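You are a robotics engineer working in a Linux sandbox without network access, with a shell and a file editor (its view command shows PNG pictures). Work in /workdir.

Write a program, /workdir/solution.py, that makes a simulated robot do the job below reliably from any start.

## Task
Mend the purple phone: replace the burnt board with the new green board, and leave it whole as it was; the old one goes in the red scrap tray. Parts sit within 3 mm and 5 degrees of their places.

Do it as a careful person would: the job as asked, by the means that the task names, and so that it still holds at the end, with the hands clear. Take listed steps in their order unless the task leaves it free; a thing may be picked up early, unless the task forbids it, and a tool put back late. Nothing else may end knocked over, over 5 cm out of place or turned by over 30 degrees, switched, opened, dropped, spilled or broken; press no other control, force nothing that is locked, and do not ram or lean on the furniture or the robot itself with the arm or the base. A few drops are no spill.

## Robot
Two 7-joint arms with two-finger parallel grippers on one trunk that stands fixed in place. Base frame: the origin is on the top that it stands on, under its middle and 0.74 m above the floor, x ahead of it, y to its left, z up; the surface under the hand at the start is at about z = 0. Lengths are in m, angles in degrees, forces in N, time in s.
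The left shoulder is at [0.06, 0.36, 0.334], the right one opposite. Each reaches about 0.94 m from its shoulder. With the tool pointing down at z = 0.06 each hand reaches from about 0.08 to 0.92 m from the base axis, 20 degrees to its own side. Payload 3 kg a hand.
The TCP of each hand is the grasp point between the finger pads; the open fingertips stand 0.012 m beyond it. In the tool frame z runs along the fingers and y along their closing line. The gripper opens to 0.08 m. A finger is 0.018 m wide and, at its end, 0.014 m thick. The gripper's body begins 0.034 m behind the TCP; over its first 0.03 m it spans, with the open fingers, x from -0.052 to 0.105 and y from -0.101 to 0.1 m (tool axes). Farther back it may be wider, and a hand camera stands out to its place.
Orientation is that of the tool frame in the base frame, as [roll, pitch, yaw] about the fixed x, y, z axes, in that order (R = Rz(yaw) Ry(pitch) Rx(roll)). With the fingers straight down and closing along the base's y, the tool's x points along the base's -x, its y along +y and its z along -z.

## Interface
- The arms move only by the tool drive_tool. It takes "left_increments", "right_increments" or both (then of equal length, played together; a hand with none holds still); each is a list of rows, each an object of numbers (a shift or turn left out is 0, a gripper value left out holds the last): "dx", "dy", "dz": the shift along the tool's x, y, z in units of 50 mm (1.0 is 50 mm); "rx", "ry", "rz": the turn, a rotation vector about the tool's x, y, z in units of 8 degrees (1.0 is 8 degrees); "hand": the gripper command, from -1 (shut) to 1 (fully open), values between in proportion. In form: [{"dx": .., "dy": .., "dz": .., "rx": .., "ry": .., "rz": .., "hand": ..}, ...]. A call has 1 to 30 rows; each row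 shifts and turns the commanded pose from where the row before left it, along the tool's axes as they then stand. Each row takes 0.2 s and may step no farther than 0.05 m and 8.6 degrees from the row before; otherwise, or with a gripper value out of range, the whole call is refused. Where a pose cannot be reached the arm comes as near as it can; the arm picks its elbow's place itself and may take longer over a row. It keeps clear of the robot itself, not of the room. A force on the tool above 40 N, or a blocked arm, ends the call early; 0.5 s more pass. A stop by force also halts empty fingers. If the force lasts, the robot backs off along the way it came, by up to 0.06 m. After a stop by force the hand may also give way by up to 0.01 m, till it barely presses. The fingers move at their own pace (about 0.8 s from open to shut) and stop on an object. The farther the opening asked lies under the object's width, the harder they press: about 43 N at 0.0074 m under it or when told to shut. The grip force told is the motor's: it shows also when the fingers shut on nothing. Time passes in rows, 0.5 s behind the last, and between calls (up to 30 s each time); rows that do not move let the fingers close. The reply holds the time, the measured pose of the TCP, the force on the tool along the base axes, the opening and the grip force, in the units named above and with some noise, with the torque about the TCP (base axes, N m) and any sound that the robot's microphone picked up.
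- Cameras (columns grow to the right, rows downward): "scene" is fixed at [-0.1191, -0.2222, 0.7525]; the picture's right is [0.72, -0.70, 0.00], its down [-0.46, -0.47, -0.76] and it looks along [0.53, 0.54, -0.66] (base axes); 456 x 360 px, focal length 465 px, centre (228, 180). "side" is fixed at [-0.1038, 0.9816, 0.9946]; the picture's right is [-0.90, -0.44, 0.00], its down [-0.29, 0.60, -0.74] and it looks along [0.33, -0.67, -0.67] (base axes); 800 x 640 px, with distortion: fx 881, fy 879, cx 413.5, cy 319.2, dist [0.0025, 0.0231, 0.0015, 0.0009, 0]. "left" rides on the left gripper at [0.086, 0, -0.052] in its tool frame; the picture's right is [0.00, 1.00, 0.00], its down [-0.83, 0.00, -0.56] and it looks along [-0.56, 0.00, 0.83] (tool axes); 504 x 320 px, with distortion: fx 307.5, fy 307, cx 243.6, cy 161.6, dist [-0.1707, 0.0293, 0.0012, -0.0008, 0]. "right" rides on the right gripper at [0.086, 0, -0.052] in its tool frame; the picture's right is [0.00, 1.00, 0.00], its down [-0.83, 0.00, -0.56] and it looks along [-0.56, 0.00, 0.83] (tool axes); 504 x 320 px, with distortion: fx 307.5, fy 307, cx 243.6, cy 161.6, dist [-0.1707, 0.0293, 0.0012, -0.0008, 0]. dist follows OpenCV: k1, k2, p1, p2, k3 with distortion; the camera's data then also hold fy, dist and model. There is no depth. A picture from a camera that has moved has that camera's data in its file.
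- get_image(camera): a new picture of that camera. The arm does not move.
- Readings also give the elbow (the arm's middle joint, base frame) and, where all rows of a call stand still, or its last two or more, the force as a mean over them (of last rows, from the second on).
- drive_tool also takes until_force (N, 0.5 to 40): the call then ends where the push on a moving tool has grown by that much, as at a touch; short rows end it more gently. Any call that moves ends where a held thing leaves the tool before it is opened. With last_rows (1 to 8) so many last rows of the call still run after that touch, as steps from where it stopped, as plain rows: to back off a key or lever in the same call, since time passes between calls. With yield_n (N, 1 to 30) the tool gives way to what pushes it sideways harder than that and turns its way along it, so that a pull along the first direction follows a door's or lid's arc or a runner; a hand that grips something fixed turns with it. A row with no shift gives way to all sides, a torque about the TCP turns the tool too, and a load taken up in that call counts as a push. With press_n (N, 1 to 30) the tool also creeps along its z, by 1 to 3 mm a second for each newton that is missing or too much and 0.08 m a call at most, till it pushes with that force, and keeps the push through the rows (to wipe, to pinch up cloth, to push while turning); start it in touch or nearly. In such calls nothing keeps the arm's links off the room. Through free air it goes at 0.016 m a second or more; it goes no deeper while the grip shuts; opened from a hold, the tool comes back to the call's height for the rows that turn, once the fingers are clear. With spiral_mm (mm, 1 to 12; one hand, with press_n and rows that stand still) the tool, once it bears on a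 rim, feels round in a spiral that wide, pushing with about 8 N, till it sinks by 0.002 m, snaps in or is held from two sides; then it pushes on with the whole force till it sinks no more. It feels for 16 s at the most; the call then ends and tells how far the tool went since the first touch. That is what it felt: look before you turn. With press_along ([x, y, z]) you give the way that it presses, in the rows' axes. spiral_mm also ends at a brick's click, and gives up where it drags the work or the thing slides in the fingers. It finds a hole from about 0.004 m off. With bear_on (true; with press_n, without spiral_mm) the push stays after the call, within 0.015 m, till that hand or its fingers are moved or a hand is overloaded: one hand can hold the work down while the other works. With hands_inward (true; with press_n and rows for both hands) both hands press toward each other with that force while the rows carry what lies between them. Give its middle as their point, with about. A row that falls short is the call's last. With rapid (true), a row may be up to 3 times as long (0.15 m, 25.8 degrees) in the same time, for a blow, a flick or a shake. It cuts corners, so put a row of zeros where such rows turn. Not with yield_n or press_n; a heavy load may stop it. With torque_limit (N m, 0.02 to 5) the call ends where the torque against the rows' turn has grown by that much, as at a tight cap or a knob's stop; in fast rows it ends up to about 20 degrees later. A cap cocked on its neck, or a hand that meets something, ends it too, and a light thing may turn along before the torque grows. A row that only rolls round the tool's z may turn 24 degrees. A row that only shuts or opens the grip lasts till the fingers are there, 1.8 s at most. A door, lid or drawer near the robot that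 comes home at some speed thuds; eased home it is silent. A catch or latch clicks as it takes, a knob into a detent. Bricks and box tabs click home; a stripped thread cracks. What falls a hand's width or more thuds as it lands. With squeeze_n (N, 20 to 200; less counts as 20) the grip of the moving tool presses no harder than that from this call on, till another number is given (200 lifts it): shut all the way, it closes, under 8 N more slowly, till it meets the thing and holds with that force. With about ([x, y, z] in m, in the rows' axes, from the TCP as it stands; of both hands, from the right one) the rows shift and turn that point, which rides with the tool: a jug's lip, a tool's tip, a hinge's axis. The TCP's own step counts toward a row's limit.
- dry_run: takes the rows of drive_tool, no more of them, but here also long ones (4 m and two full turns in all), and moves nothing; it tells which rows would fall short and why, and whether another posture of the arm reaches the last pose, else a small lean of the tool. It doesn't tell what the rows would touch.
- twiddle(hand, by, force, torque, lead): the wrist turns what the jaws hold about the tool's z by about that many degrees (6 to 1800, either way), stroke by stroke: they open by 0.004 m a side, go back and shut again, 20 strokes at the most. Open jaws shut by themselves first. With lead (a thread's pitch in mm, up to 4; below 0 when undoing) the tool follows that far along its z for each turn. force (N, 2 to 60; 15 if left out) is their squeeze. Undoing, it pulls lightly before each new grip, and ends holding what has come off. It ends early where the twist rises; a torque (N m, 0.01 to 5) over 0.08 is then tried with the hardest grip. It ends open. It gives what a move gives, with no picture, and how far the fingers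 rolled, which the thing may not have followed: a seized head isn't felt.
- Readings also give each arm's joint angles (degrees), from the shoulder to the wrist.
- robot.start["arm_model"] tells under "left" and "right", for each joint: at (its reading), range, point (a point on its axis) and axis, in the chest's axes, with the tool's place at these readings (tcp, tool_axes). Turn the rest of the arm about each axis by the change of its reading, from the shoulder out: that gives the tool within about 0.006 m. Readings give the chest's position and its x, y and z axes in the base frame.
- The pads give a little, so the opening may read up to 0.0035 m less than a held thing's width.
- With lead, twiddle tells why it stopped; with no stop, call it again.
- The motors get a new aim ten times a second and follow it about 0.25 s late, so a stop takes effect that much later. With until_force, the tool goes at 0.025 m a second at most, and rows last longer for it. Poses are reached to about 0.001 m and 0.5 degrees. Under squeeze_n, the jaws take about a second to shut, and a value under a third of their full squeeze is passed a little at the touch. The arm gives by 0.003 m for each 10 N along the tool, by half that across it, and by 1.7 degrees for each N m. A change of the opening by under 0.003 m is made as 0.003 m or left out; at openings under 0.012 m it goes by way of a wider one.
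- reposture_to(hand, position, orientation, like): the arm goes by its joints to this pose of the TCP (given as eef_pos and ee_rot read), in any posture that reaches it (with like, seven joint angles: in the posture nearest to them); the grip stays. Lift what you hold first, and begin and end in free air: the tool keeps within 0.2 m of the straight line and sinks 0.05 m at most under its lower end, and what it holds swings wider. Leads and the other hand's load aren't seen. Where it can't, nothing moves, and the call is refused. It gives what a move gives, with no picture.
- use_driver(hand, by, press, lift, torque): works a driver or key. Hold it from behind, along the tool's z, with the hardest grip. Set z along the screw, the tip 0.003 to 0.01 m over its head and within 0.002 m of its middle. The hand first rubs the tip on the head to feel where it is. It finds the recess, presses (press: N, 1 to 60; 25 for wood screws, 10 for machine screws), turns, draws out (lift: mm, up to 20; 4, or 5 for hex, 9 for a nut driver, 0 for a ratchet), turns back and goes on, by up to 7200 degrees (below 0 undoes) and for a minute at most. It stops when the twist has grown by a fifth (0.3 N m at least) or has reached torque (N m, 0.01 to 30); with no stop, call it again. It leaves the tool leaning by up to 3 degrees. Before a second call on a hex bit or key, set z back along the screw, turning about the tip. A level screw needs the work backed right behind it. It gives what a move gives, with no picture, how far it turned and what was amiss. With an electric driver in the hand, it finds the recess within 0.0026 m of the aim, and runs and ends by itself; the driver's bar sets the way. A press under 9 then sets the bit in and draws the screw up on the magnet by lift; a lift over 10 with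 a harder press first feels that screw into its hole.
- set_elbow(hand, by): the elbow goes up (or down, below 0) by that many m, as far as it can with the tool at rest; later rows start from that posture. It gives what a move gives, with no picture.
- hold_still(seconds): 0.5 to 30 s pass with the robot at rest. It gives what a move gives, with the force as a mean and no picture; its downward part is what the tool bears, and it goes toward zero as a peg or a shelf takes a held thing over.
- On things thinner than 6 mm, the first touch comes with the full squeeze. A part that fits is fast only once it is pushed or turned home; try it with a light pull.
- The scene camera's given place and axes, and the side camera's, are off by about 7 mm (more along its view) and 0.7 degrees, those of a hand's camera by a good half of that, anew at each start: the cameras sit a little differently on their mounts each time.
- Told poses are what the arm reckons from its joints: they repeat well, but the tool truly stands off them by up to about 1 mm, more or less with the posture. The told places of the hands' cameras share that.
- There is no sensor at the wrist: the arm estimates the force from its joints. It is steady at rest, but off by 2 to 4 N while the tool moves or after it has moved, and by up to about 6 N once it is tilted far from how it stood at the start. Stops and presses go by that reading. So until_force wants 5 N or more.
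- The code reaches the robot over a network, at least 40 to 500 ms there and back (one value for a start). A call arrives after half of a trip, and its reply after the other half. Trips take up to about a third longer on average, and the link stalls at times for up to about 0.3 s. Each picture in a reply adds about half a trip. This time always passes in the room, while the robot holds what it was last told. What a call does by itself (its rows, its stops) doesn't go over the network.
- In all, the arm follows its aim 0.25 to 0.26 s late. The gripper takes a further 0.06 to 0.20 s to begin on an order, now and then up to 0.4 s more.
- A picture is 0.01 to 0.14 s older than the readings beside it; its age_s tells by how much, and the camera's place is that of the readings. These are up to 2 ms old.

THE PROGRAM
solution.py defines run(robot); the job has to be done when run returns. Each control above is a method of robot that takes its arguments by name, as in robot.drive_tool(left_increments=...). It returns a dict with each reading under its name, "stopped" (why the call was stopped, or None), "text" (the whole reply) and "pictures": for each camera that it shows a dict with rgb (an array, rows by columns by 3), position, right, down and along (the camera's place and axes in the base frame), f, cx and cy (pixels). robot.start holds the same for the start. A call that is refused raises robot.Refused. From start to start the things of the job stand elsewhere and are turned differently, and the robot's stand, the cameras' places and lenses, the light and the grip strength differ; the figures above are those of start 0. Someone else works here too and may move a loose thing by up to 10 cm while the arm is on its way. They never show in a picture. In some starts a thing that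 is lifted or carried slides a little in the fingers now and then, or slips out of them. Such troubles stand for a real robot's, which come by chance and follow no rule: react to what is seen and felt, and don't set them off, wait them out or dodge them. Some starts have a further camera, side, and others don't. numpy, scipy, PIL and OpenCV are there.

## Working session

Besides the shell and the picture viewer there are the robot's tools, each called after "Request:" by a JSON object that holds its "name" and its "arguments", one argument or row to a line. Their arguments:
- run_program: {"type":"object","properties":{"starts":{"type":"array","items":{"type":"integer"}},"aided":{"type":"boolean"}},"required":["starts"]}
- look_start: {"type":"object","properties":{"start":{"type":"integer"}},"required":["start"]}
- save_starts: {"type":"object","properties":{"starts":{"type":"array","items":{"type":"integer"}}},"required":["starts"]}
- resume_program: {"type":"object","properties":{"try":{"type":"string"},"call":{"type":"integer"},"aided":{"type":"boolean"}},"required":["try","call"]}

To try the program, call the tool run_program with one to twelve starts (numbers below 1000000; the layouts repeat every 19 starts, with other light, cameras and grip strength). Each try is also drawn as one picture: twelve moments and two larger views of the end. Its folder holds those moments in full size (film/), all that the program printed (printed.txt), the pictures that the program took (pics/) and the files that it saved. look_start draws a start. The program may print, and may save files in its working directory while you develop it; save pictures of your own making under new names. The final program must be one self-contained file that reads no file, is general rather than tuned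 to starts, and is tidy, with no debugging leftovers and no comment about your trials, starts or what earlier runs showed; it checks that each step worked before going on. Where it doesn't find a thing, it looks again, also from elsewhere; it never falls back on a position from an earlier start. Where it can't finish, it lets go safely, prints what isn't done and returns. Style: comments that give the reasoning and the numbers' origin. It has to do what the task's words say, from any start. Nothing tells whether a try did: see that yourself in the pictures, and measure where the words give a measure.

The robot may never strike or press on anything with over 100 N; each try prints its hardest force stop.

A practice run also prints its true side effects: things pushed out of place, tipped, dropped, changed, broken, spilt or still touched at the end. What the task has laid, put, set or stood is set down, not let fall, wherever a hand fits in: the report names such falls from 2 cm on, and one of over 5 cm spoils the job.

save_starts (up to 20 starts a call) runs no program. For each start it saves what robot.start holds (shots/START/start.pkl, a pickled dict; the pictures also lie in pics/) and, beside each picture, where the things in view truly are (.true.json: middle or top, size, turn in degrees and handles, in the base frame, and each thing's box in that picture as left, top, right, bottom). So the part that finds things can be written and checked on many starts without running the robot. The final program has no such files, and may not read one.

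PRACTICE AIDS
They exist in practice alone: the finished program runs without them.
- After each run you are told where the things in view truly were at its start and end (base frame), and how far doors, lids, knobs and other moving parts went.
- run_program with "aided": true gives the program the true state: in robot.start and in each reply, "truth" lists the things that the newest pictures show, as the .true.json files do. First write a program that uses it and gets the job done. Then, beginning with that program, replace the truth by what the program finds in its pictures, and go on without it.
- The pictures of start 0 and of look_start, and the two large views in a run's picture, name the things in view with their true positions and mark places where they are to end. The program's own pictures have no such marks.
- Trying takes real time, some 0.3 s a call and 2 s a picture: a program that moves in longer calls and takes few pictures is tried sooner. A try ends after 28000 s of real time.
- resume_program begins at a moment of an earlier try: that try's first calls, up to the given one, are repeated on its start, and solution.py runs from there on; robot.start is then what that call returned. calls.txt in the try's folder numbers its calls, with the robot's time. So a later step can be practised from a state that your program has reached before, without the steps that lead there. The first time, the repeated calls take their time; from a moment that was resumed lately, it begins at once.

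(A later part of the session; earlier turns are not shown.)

View /workdir/tmp/sc_a.png

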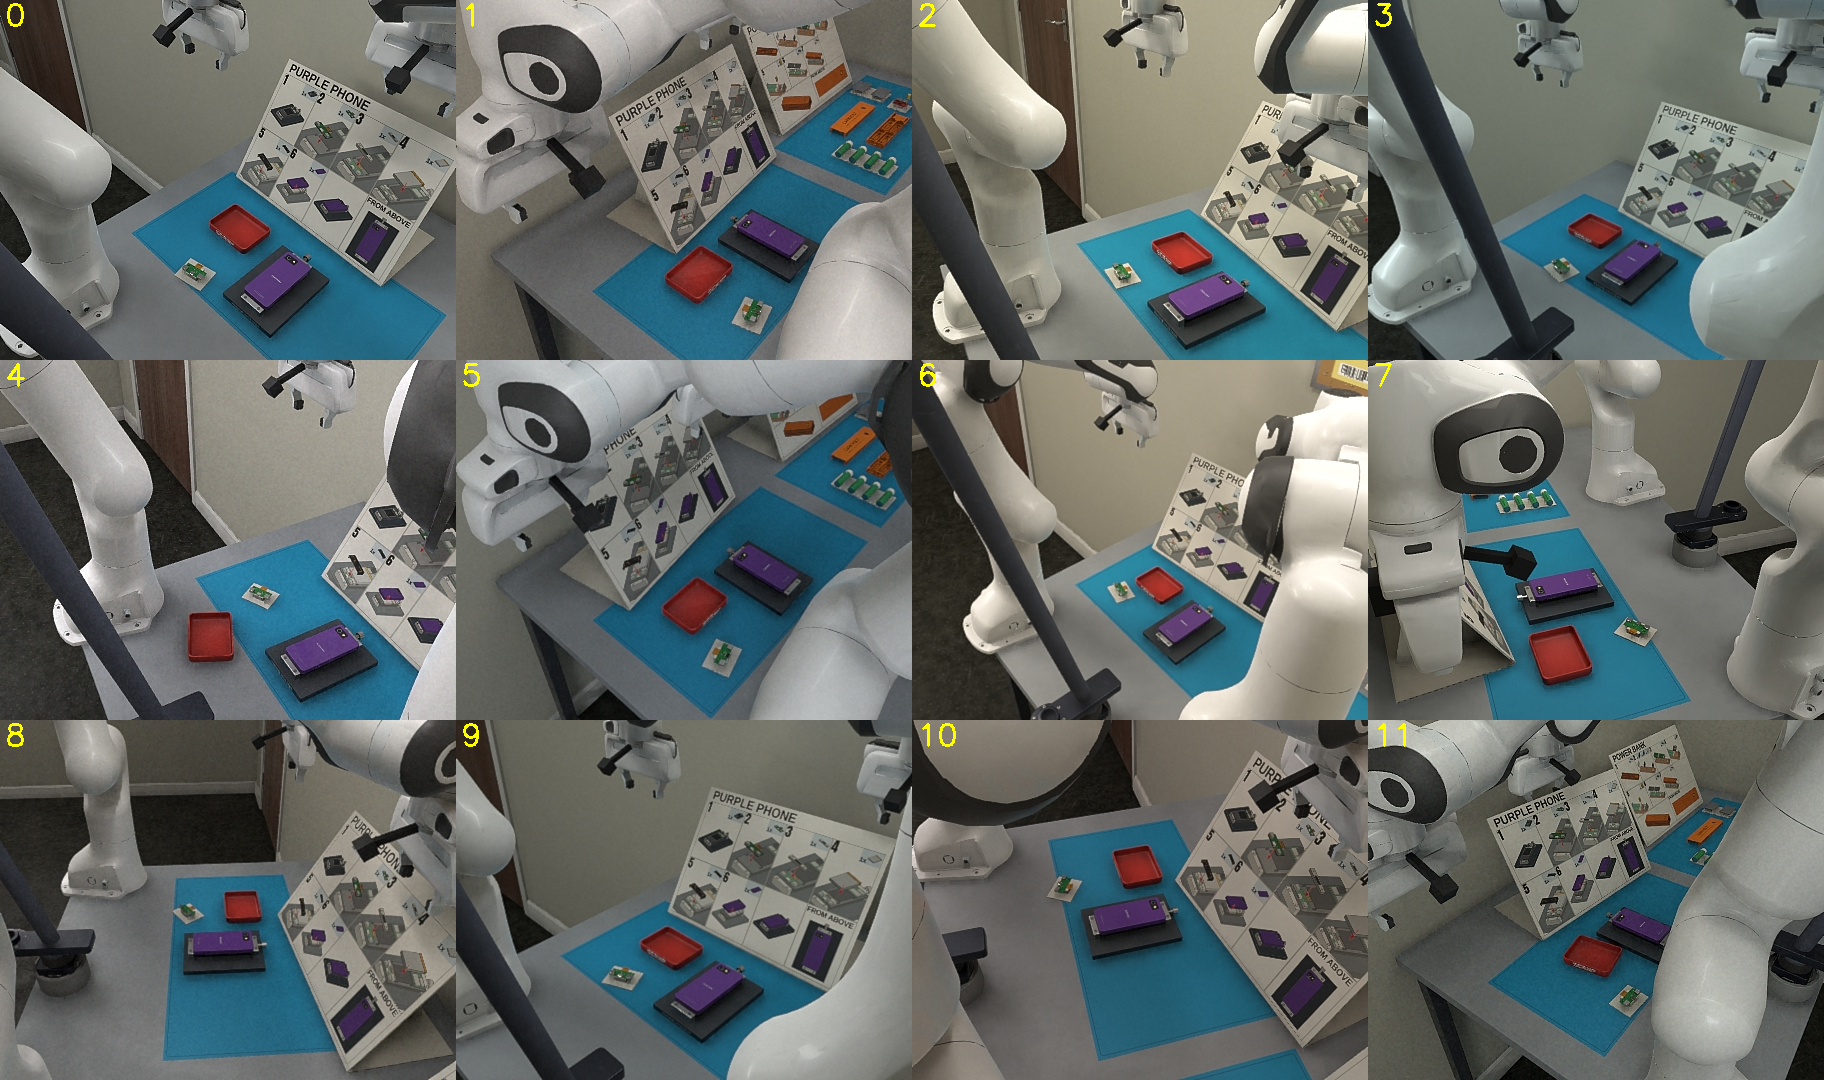

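View /workdir/tmp/sc_b.png

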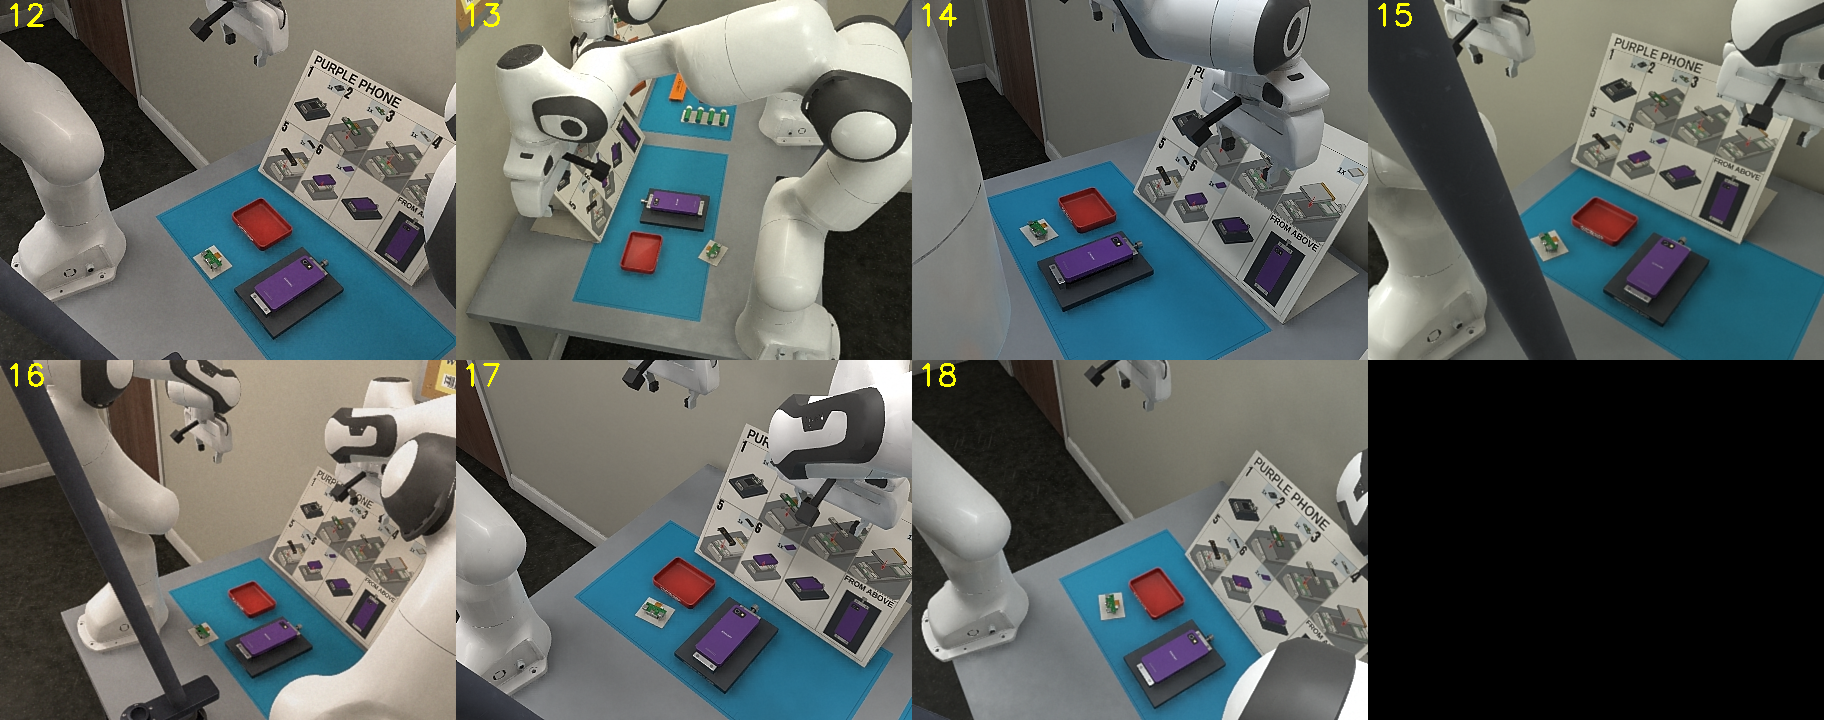

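```bash
cd /workdir; mkdir -p dev; cat > dev/lib.py <<'EOF'
import numpy as np, cv2, pickle, json
from scipy.spatial.transform import Rotation as Rot

def rot_of(rpy): return Rot.from_euler('xyz', rpy, degrees=True).as_matrix()
def Rz(a): return Rot.from_euler('z', a, degrees=True).as_matrix()
def Ry(a): return Rot.from_euler('y', a, degrees=True).as_matrix()
def Rx(a): return Rot.from_euler('x', a, degrees=True).as_matrix()
DOWN = np.diag([-1., 1., -1.])
CAM_T = np.array([0.086, 0, -0.052])
def down(yaw=0, pitch=0): return Rz(yaw) @ Ry(pitch) @ DOWN

class Arm:
    def __init__(s, robot, name):
        s.robot, s.name = robot, name
        s.last = robot.start
        s.n = 0
    def pose(s, r=None):
        r = r or s.last
        return np.array(r[s.name+'_eef_pos']), rot_of(r[s.name+'_ee_rot'])
    def rows(s, p0, R0, p1, R1, step=0.03, turn=7., n=None):
        rv = Rot.from_matrix(R0.T @ R1).as_rotvec(degrees=True)
        n = n or max(1, int(np.ceil(max(np.linalg.norm(p1-p0)/step, np.linalg.norm(rv)/turn))))
        out = []
        R = R0
        for i in range(n):
            d = R.T @ (p1-p0)/n/0.05
            r = rv/n/8
            out.append(dict(dx=d[0], dy=d[1], dz=d[2], rx=r[0], ry=r[1], rz=r[2]))
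            R = R @ Rot.from_rotvec(rv/n, degrees=True).as_matrix()
        return [{k: float(v) for k, v in o.items()} for o in out]
    def drive(s, rows, **kw):
        s.last = s.robot.drive_tool(**{s.name+'_increments': rows}, **kw)
        return s.last
    def go(s, p, R=None, step=0.03, hand=None, say=True, **kw):
        p0, R0 = s.pose()
        R = R0 if R is None else R
        p = np.array(p, float)
        rows = s.rows(p0, R0, p, R, step)
        if hand is not None: rows[0]['hand'] = hand
        for i in range(0, len(rows), 30):
            r = s.drive(rows[i:i+30], **kw)
        if say: s.say('go %s' % np.round(p, 4), R)
        return r
    def say(s, tag, R=None):
        r = s.last; n = s.name
        extra = [l for l in r['text'].split('\n') if not l.startswith(('left_', 'right_', 'chest', 'time'))]
        print(tag, '| t', r['time'], r[n+'_eef_pos'], r[n+'_ee_rot'], 'F', r[n+'_force'], 'T', r[n+'_torque'], 'gap', r[n+'_finger_gap'], r[n+'_grip_force'], 'stop', r['stopped'], extra)
    def grip(s, gap, **kw):
        r = s.drive([{'hand': float(np.clip(gap/0.04-1, -1, 1))}], **kw)
        s.say('grip %.4f' % gap)
        return r
    def pic(s, tag, cam=None):
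        cam = cam or s.name
        r = s.robot.get_image(camera=cam)
        p = r['pictures'][cam]
        cv2.imwrite('%s.png' % tag, p['rgb'][:, :, ::-1])
        pickle.dump(r, open('%s.pkl' % tag, 'wb'))
        return p
    def look(s, target, dist, yaw=0, pitch=0, **kw):
        R = down(yaw, pitch)
        along = R @ np.array([-0.5625, 0, 0.8268])
        return s.go(np.array(target) - dist*along - R @ CAM_T, R, **kw)
EOF
cat > dev/e1.py <<'EOF'
def run(robot):
    A = Arm(robot, 'right')
    L = Arm(robot, 'left')
    r = A.go([0.40, 0.1, 0.33])
    print(r['text']); print(r.keys(), r.get('pictures', {}).keys())
    # leaflet of start 0: centre (0.582,0.171), face leans back
    A.go([0.38, 0.1, 0.25], down(0, -25))
    A.pic('leaf_all')
    for i, (y, z) in enumerate([(0.02,0.17),(0.12,0.17),(0.22,0.17),(0.32,0.17),(0.32,0.07),(0.22,0.07),(0.12,0.07),(0.02,0.07)]):
        x = 0.497 + z*0.40 + (y-0.171)*0.052
        if y > 0.25: y = 0.27
        A.look([x, y, z], 0.16, 0, -20)
        A.pic('leaf_%d' % i)
    A.go([0.35, 0.1, 0.2], down())
    A.look([0.325, 0.1, 0.035], 0.2, 0, 34); A.pic('ph_top')
    A.look([0.325, 0.1, 0.035], 0.14, 0, 0); A.pic('ph_0')
    A.look([0.325, 0.1, 0.035], 0.16, 90, 0); A.pic('ph_90')
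    A.look([0.325, 0.1, 0.035], 0.15, 90, -25); A.pic('ph_90b')
    A.go([0.30, 0.15, 0.15], down())
    A.look([0.239, 0.234, 0.016], 0.14, 30, 0); A.pic('nb_0')
    A.look([0.239, 0.234, 0.016], 0.15, 30, 34); A.pic('nb_top')
    A.look([0.239, 0.234, 0.016], 0.14, 90, 0); A.pic('nb_90')
EOF
cat dev/lib.py dev/e1.py > solution.py
```

```text
(no output)
```

Request:
{"name": "run_program", "arguments": {
  "starts": [0],
  "aided": true
}}

```text
start 0: the program ran to its end; ended at 46 s after 35 calls; force stops 0; side effects: none; picture: runs/002_start0/film.png
truly, at the start (base frame, m): new green board middle [0.239, 0.234, 0.016], turned -79.0 degrees; purple back cover middle [0.325, 0.1, 0.035], turned -90.0 degrees; scrap top [0.38, 0.255, 0.004], turned -90.0 degrees; leaflet middle [0.582, 0.171, 0.133], turned -93.0 degrees; red scrap tray middle [0.38, 0.255, 0.01], turned -90.0 degrees; clamped phone middle [0.329, 0.1, 0.019], turned -90.0 degrees; port board rest middle [0.237, 0.234, 0.007], turned -79.0 degrees
truly, at the end (base frame, m): new green board middle [0.239, 0.234, 0.016], turned -79.0 degrees; purple back cover middle [0.325, 0.1, 0.035], turned -90.0 degrees; scrap top [0.38, 0.255, 0.004], turned -90.0 degrees; port board rest middle [0.237, 0.234, 0.007], turned -79.0 degrees; red scrap tray middle [0.38, 0.255, 0.01], turned -90.0 degrees; clamped phone middle [0.329, 0.1, 0.019], turned -90.0 degrees; leaflet middle [0.582, 0.171, 0.133], turned -93.0 degrees
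 0.2198, 0.1444] [179.9, 19.9, 179.7] F [0.1, 0.8, 0.8] T [-0.1, 0.07, 0.08] gap 0.08 0.1 stop None ["right joints allow a turn about the tool's z of: [30.0, -300.0]"]
go [0.4911 0.12   0.1441] | t 18.9 [0.4904, 0.1198, 0.1441] [-179.9, 19.6, -179.6] F [0.3, 0.8, 0.7] T [-0.12, 0.13, -0.07] gap 0.08 0.0 stop None ["right joints allow a turn about the tool's z of: [30.0, -300.0]"]
go [0.4859 0.02   0.1441] | t 21.0 [0.4866, 0.0197, 0.1454] [-179.9, 20.3, 179.9] F [0.0, 0.5, 1.1] T [-0.04, 0.08, -0.07] gap 0.08 0.0 stop None ["right joints allow a turn about the tool's z of: [30.0, -300.0]"]
go [0.35 0.1  0.2 ] | t 23.5 [0.3498, 0.1012, 0.2] [-179.7, 0.0, 179.7] F [2.6, -0.6, -0.8] T [0.18, 0.11, -0.13] gap 0.08 0.2 stop None ["right joints allow a turn about the tool's z of: [50.0, -310.0]"]
go [0.3664 0.1    0.1438] | t 25.3 [0.3665, 0.1001, 0.143] [179.4, -34.3, -179.3] F [1.0, -1.0, 0.3] T [0.0, 0.05, -0.02] gap 0.08 0.0 stop None ["right joints allow a turn about the tool's z of: [70.0, -290.0]"]
go [0.3322 0.1    0.0988] | t 27.6 [0.333, 0.0996, 0.0988] [180.0, 0.2, 179.9] F [0.7, 0.2, 1.2] T [0.01, 0.09, 0.02] gap 0.08 0.1 stop None ["right joints allow a turn about the tool's z of: [100.0, -310.0]"]
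go [0.325  0.096  0.1153] | t 31.5 [0.3251, 0.0963, 0.1164] [-179.8, -0.1, -89.8] F [0.5, -0.3, -0.2] T [-0.01, -0.04, 0.0] gap 0.08 0.0 stop None ["right joints allow a turn about the tool's z of: [140.0, -220.0]"]
go [0.325 0.071 0.101] | t 33.7 [0.3243, 0.0708, 0.1004] [-179.9, 25.0, -90.2] F [0.6, 0.6, -0.5] T [-0.04, 0.14, -0.03] gap 0.08 0.0 stop None ["right joints allow a turn about the tool's z of: [220.0, -230.0]"]
go [0.3  0.15 0.15] | t 37.8 [0.3006, 0.1504, 0.15] [-179.8, -0.5, 179.9] F [0.3, -0.9, 0.3] T [0.09, -0.16, -0.13] gap 0.08 0.0 stop None ["right joints allow a turn about the tool's z of: [40.0, -310.0]"]
go [0.2453 0.2376 0.0798] | t 39.6 [0.245, 0.2376, 0.079] [-179.7, 0.2, -150.1] F [0.7, -0.9, 0.2] T [0.1, -0.06, -0.01] gap 0.08 0.1 stop None ["right joints allow a turn about the tool's z of: [80.0, -290.0]"]
go [0.275  0.2548 0.0748] | t 41.9 [0.2738, 0.2547, 0.0761] [179.7, -34.1, -149.4] F [0.4, -1.7, 0.1] T [0.09, 0.03, -0.12] gap 0.08 0.0 stop None ["right joints allow a turn about the tool's z of: [80.0, -270.0]"]
go [0.239  0.2412 0.0798] | t 45.2 [0.24, 0.2417, 0.0785] [-179.6, 0.2, -90.1] F [2.0, 0.3, 0.1] T [-0.12, 0.25, -0.01] gap 0.08 0.1 stop None ["right joints allow a turn about the tool's z of: [140.0, -230.0]"]
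```

```bash
cd /workdir; ls runs/002_start0 runs/002_start0/*/; head -c 3000 runs/002_start0/printed.txt; cat runs/002_start0/calls.txt | head; cat > dev/mont.py <<'EOF'
import sys, cv2, numpy as np, os
# usage: mont.py out cols scale flip files...
out, cols, scale, flip = sys.argv[1], int(sys.argv[2]), float(sys.argv[3]), int(sys.argv[4])
ims=[]
for f in sys.argv[5:]:
    im=cv2.imread(f)
    if im is None: print('missing',f); continue
    if flip: im=im[::-1,::-1].copy()
    im=cv2.resize(im,None,fx=scale,fy=scale,interpolation=cv2.INTER_CUBIC)
    cv2.putText(im,os.path.basename(f)[:-4],(5,18),0,0.6,(0,255,255),2)
    ims.append(im)
H=max(i.shape[0] for i in ims);W=max(i.shape[1] for i in ims)
ims=[cv2.copyMakeBorder(i,0,H-i.shape[0],0,W-i.shape[1],0) for i in ims]
while len(ims)%cols: ims.append(np.zeros_like(ims[0]))
cv2.imwrite(out,np.vstack([np.hstack(ims[i:i+cols]) for i in range(0,len(ims),cols)]))
EOF
d=runs/002_start0; python3 dev/mont.py tmp/a.png 2 2 1 $d/leaf_{3,2,1,0}.png;  python3 dev/mont.py tmp/b.png 2 2 1 $d/leaf_{4,5,6,7}.png; python3 dev/mont.py tmp/c.png 2 2 1 $d/ph_*.png; python3 dev/mont.py tmp/d.png 2 2 1 $d/nb_*.png $d/leaf_all.png
```

```text
runs/002_start0:
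calls.txt
film
film.png
leaf_0.pkl
leaf_0.png
leaf_1.pkl
leaf_1.png
leaf_2.pkl
leaf_2.png
leaf_3.pkl
leaf_3.png
leaf_4.pkl
leaf_4.png
leaf_5.pkl
leaf_5.png
leaf_6.pkl
leaf_6.png
leaf_7.pkl
leaf_7.png
leaf_all.pkl
leaf_all.png
nb_0.pkl
nb_0.png
nb_90.pkl
nb_90.png
nb_top.pkl
nb_top.png
ph_0.pkl
ph_0.png
ph_90.pkl
ph_90.png
ph_90b.pkl
ph_90b.png
ph_top.pkl
ph_top.png
pics
printed.txt
solution.py

runs/002_start0/film/:
00_0s.png
01_6s.png
02_6s.png
03_12s.png
04_17s.png
05_23s.png
06_23s.png
07_32s.png
08_38s.png
09_45s.png
10_45s.png
11_46s.png

runs/002_start0/pics/:
000_left.json
000_left.png
000_right.json
000_right.png
000_scene.json
000_scene.png
000_side.json
000_side.png
003_right.json
003_right.png
006_right.json
006_right.png
008_right.json
008_right.png
010_right.json
010_right.png
013_right.json
013_right.png
015_right.json
015_right.png
017_right.json
017_right.png
020_right.json
020_right.png
022_right.json
022_right.png
026_right.json
026_right.png
028_right.json
028_right.png
031_right.json
031_right.png
033_right.json
033_right.png
037_right.json
037_right.png
039_right.json
039_right.png
042_right.json
042_right.png
go [0.4  0.1  0.33] | t 1.9 [0.4, 0.1004, 0.3306] [180.0, 0.1, 179.9] F [1.3, -0.2, 0.0] T [0.06, 0.06, 0.02] gap 0.08 0.0 stop None ["right joints allow a turn about the tool's z of: [60.0, -260.0]"]
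time: 1.9
left_eef_pos: [0.4363, 0.4177, 0.3303]
left_ee_rot: [180.0, 0.0, 180.0]
left_force: [-0.8, 0.2, -1.5]
left_torque: [-0.03, -0.09, 0.0]
left_finger_gap: 0.08
left_grip_force: 0.1
left_joint angles: [-8.8, -29.5, 0.0, 148.2, 0.0, 61.3, -8.7]
left_elbow: [-0.0231, 0.3469, 0.6501]
right_eef_pos: [0.4, 0.1004, 0.3306]
right_ee_rot: [180.0, 0.1, 179.9]
right_force: [1.3, -0.2, 0.0]
right_torque: [0.06, 0.06, 0.02]
right_finger_gap: 0.08
right_grip_force: 0.0
right_joint angles: [42.9, 4.3, 10.9, 113.5, -1.0, 62.2, 54.4]
right_elbow: [0.126, -0.2769, 0.6429]
right joints allow a turn about the tool's z of: [60.0, -260.0]
chest position: [-0.0001, 0.0001, 0.334]
chest axes: [[1.0, 0.0, 0.0], [0.0, 1.0, 0.0], [0.0, 0.0, 1.0]]
dict_keys(['stopped', 'text', 'time', 'left_eef_pos', 'left_ee_rot', 'left_force', 'left_torque', 'left_finger_gap', 'left_grip_force', 'left_joint angles', 'left_elbow', 'right_eef_pos', 'right_ee_rot', 'right_force', 'right_torque', 'right_finger_gap', 'right_grip_force', 'right_joint angles', 'right_elbow', "right joints allow a turn about the tool's z of", 'chest position', 'chest axes', 'truth', 'pictures']) dict_keys([])
go [0.38 0.1  0.25] | t 3.5 [0.3799, 0.1003, 0.2499] [180.0, 24.8, 179.8] F [-0.1, 0.7, 0.9] T [-0.1, 0.02, -0.04] gap 0.08 0.1 stop None ["right joints allow a turn about the tool's z of: [30.0, -290.0]"]
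go [0.5259 0.02   0.2441] | t 6.0 [0.5264, 0.0196, 0.2439] [-179.8, 20.1, -179.6] F [-0.2, 0.9, 0.5] T [-0.18, -0.01, -0.01] gap 0.08 0.1 stop None ["right joints allow a turn about the tool's z of: [60.0, -270.0]"]
go [0.5311 0.12   0.2441] | t 8.2 [0.5309, 0.1207, 0.2442] [179.9, 19.8, -179.9] F [0.0, -0.5, 0.2] T [-0.01, -0.06, -0.02] gap 0.08 0.1 stop None ["right joints allow a turn about the tool's z of: [60.0, -290.0]"]
go [0.5363 0.22   0.2441] | t 10.3 [0.5367, 0.2199, 0.245] [179.9, 19.8, 179.6] F [0.1, -0.8, 0.6] T [-0.01, -0.12, 0.13] gap 0.08 0.1 stop None ["right joints allow a turn about the tool's z of: [80.0, -290.0]"]
go [0.5415 0.27   0.2441] | t 11.9 [0.5414, 0.2703, 0.2434] [-180.0, 20.3, -179.8] F [0.6, -0.3, 0.3] T [0.03, -0.05, -0.02] gap 0.08 0.1 stop None ["right joints allow a turn about the tool's z of: [70.0, -290.0]"]
go [0.5015 0.27   0.1441] | t 14.6 [0.525, 0.2694, 0.2027] [179.8, 20.5, -179.9] F [0.6, 1.7, 1.6] T [-0.16, 0.19, -0.04] gap 0.08 0.0 stop None ['right hand out of reach, approached as far as the arm can: row 2 (row 2: the arm would meet the other arm; short by 0.009 m and 0.0 degrees)', "right joints allow a turn about the tool's z of: [30.0, -290.0]"]
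go [0.4963 0.22   0.1441] | t 16.6 [0.4962, 0.2198, 0.1444] [179.9, 19.9, 179.7] F [0.1, 0.8, 0.8] T [-0.1, 0.07, 0.08] gap 0.08 0.1 stop None ["right joints allow a turn about the tool's z of: [30.0, -300.0]1 1.9 s drive_tool
2 3.5 s drive_tool
3 3.8 s get_image
4 6.0 s drive_tool
5 6.4 s get_image
6 8.2 s drive_tool
7 8.5 s get_image
8 10.3 s drive_tool
9 10.6 s get_image
10 11.9 s drive_tool
```

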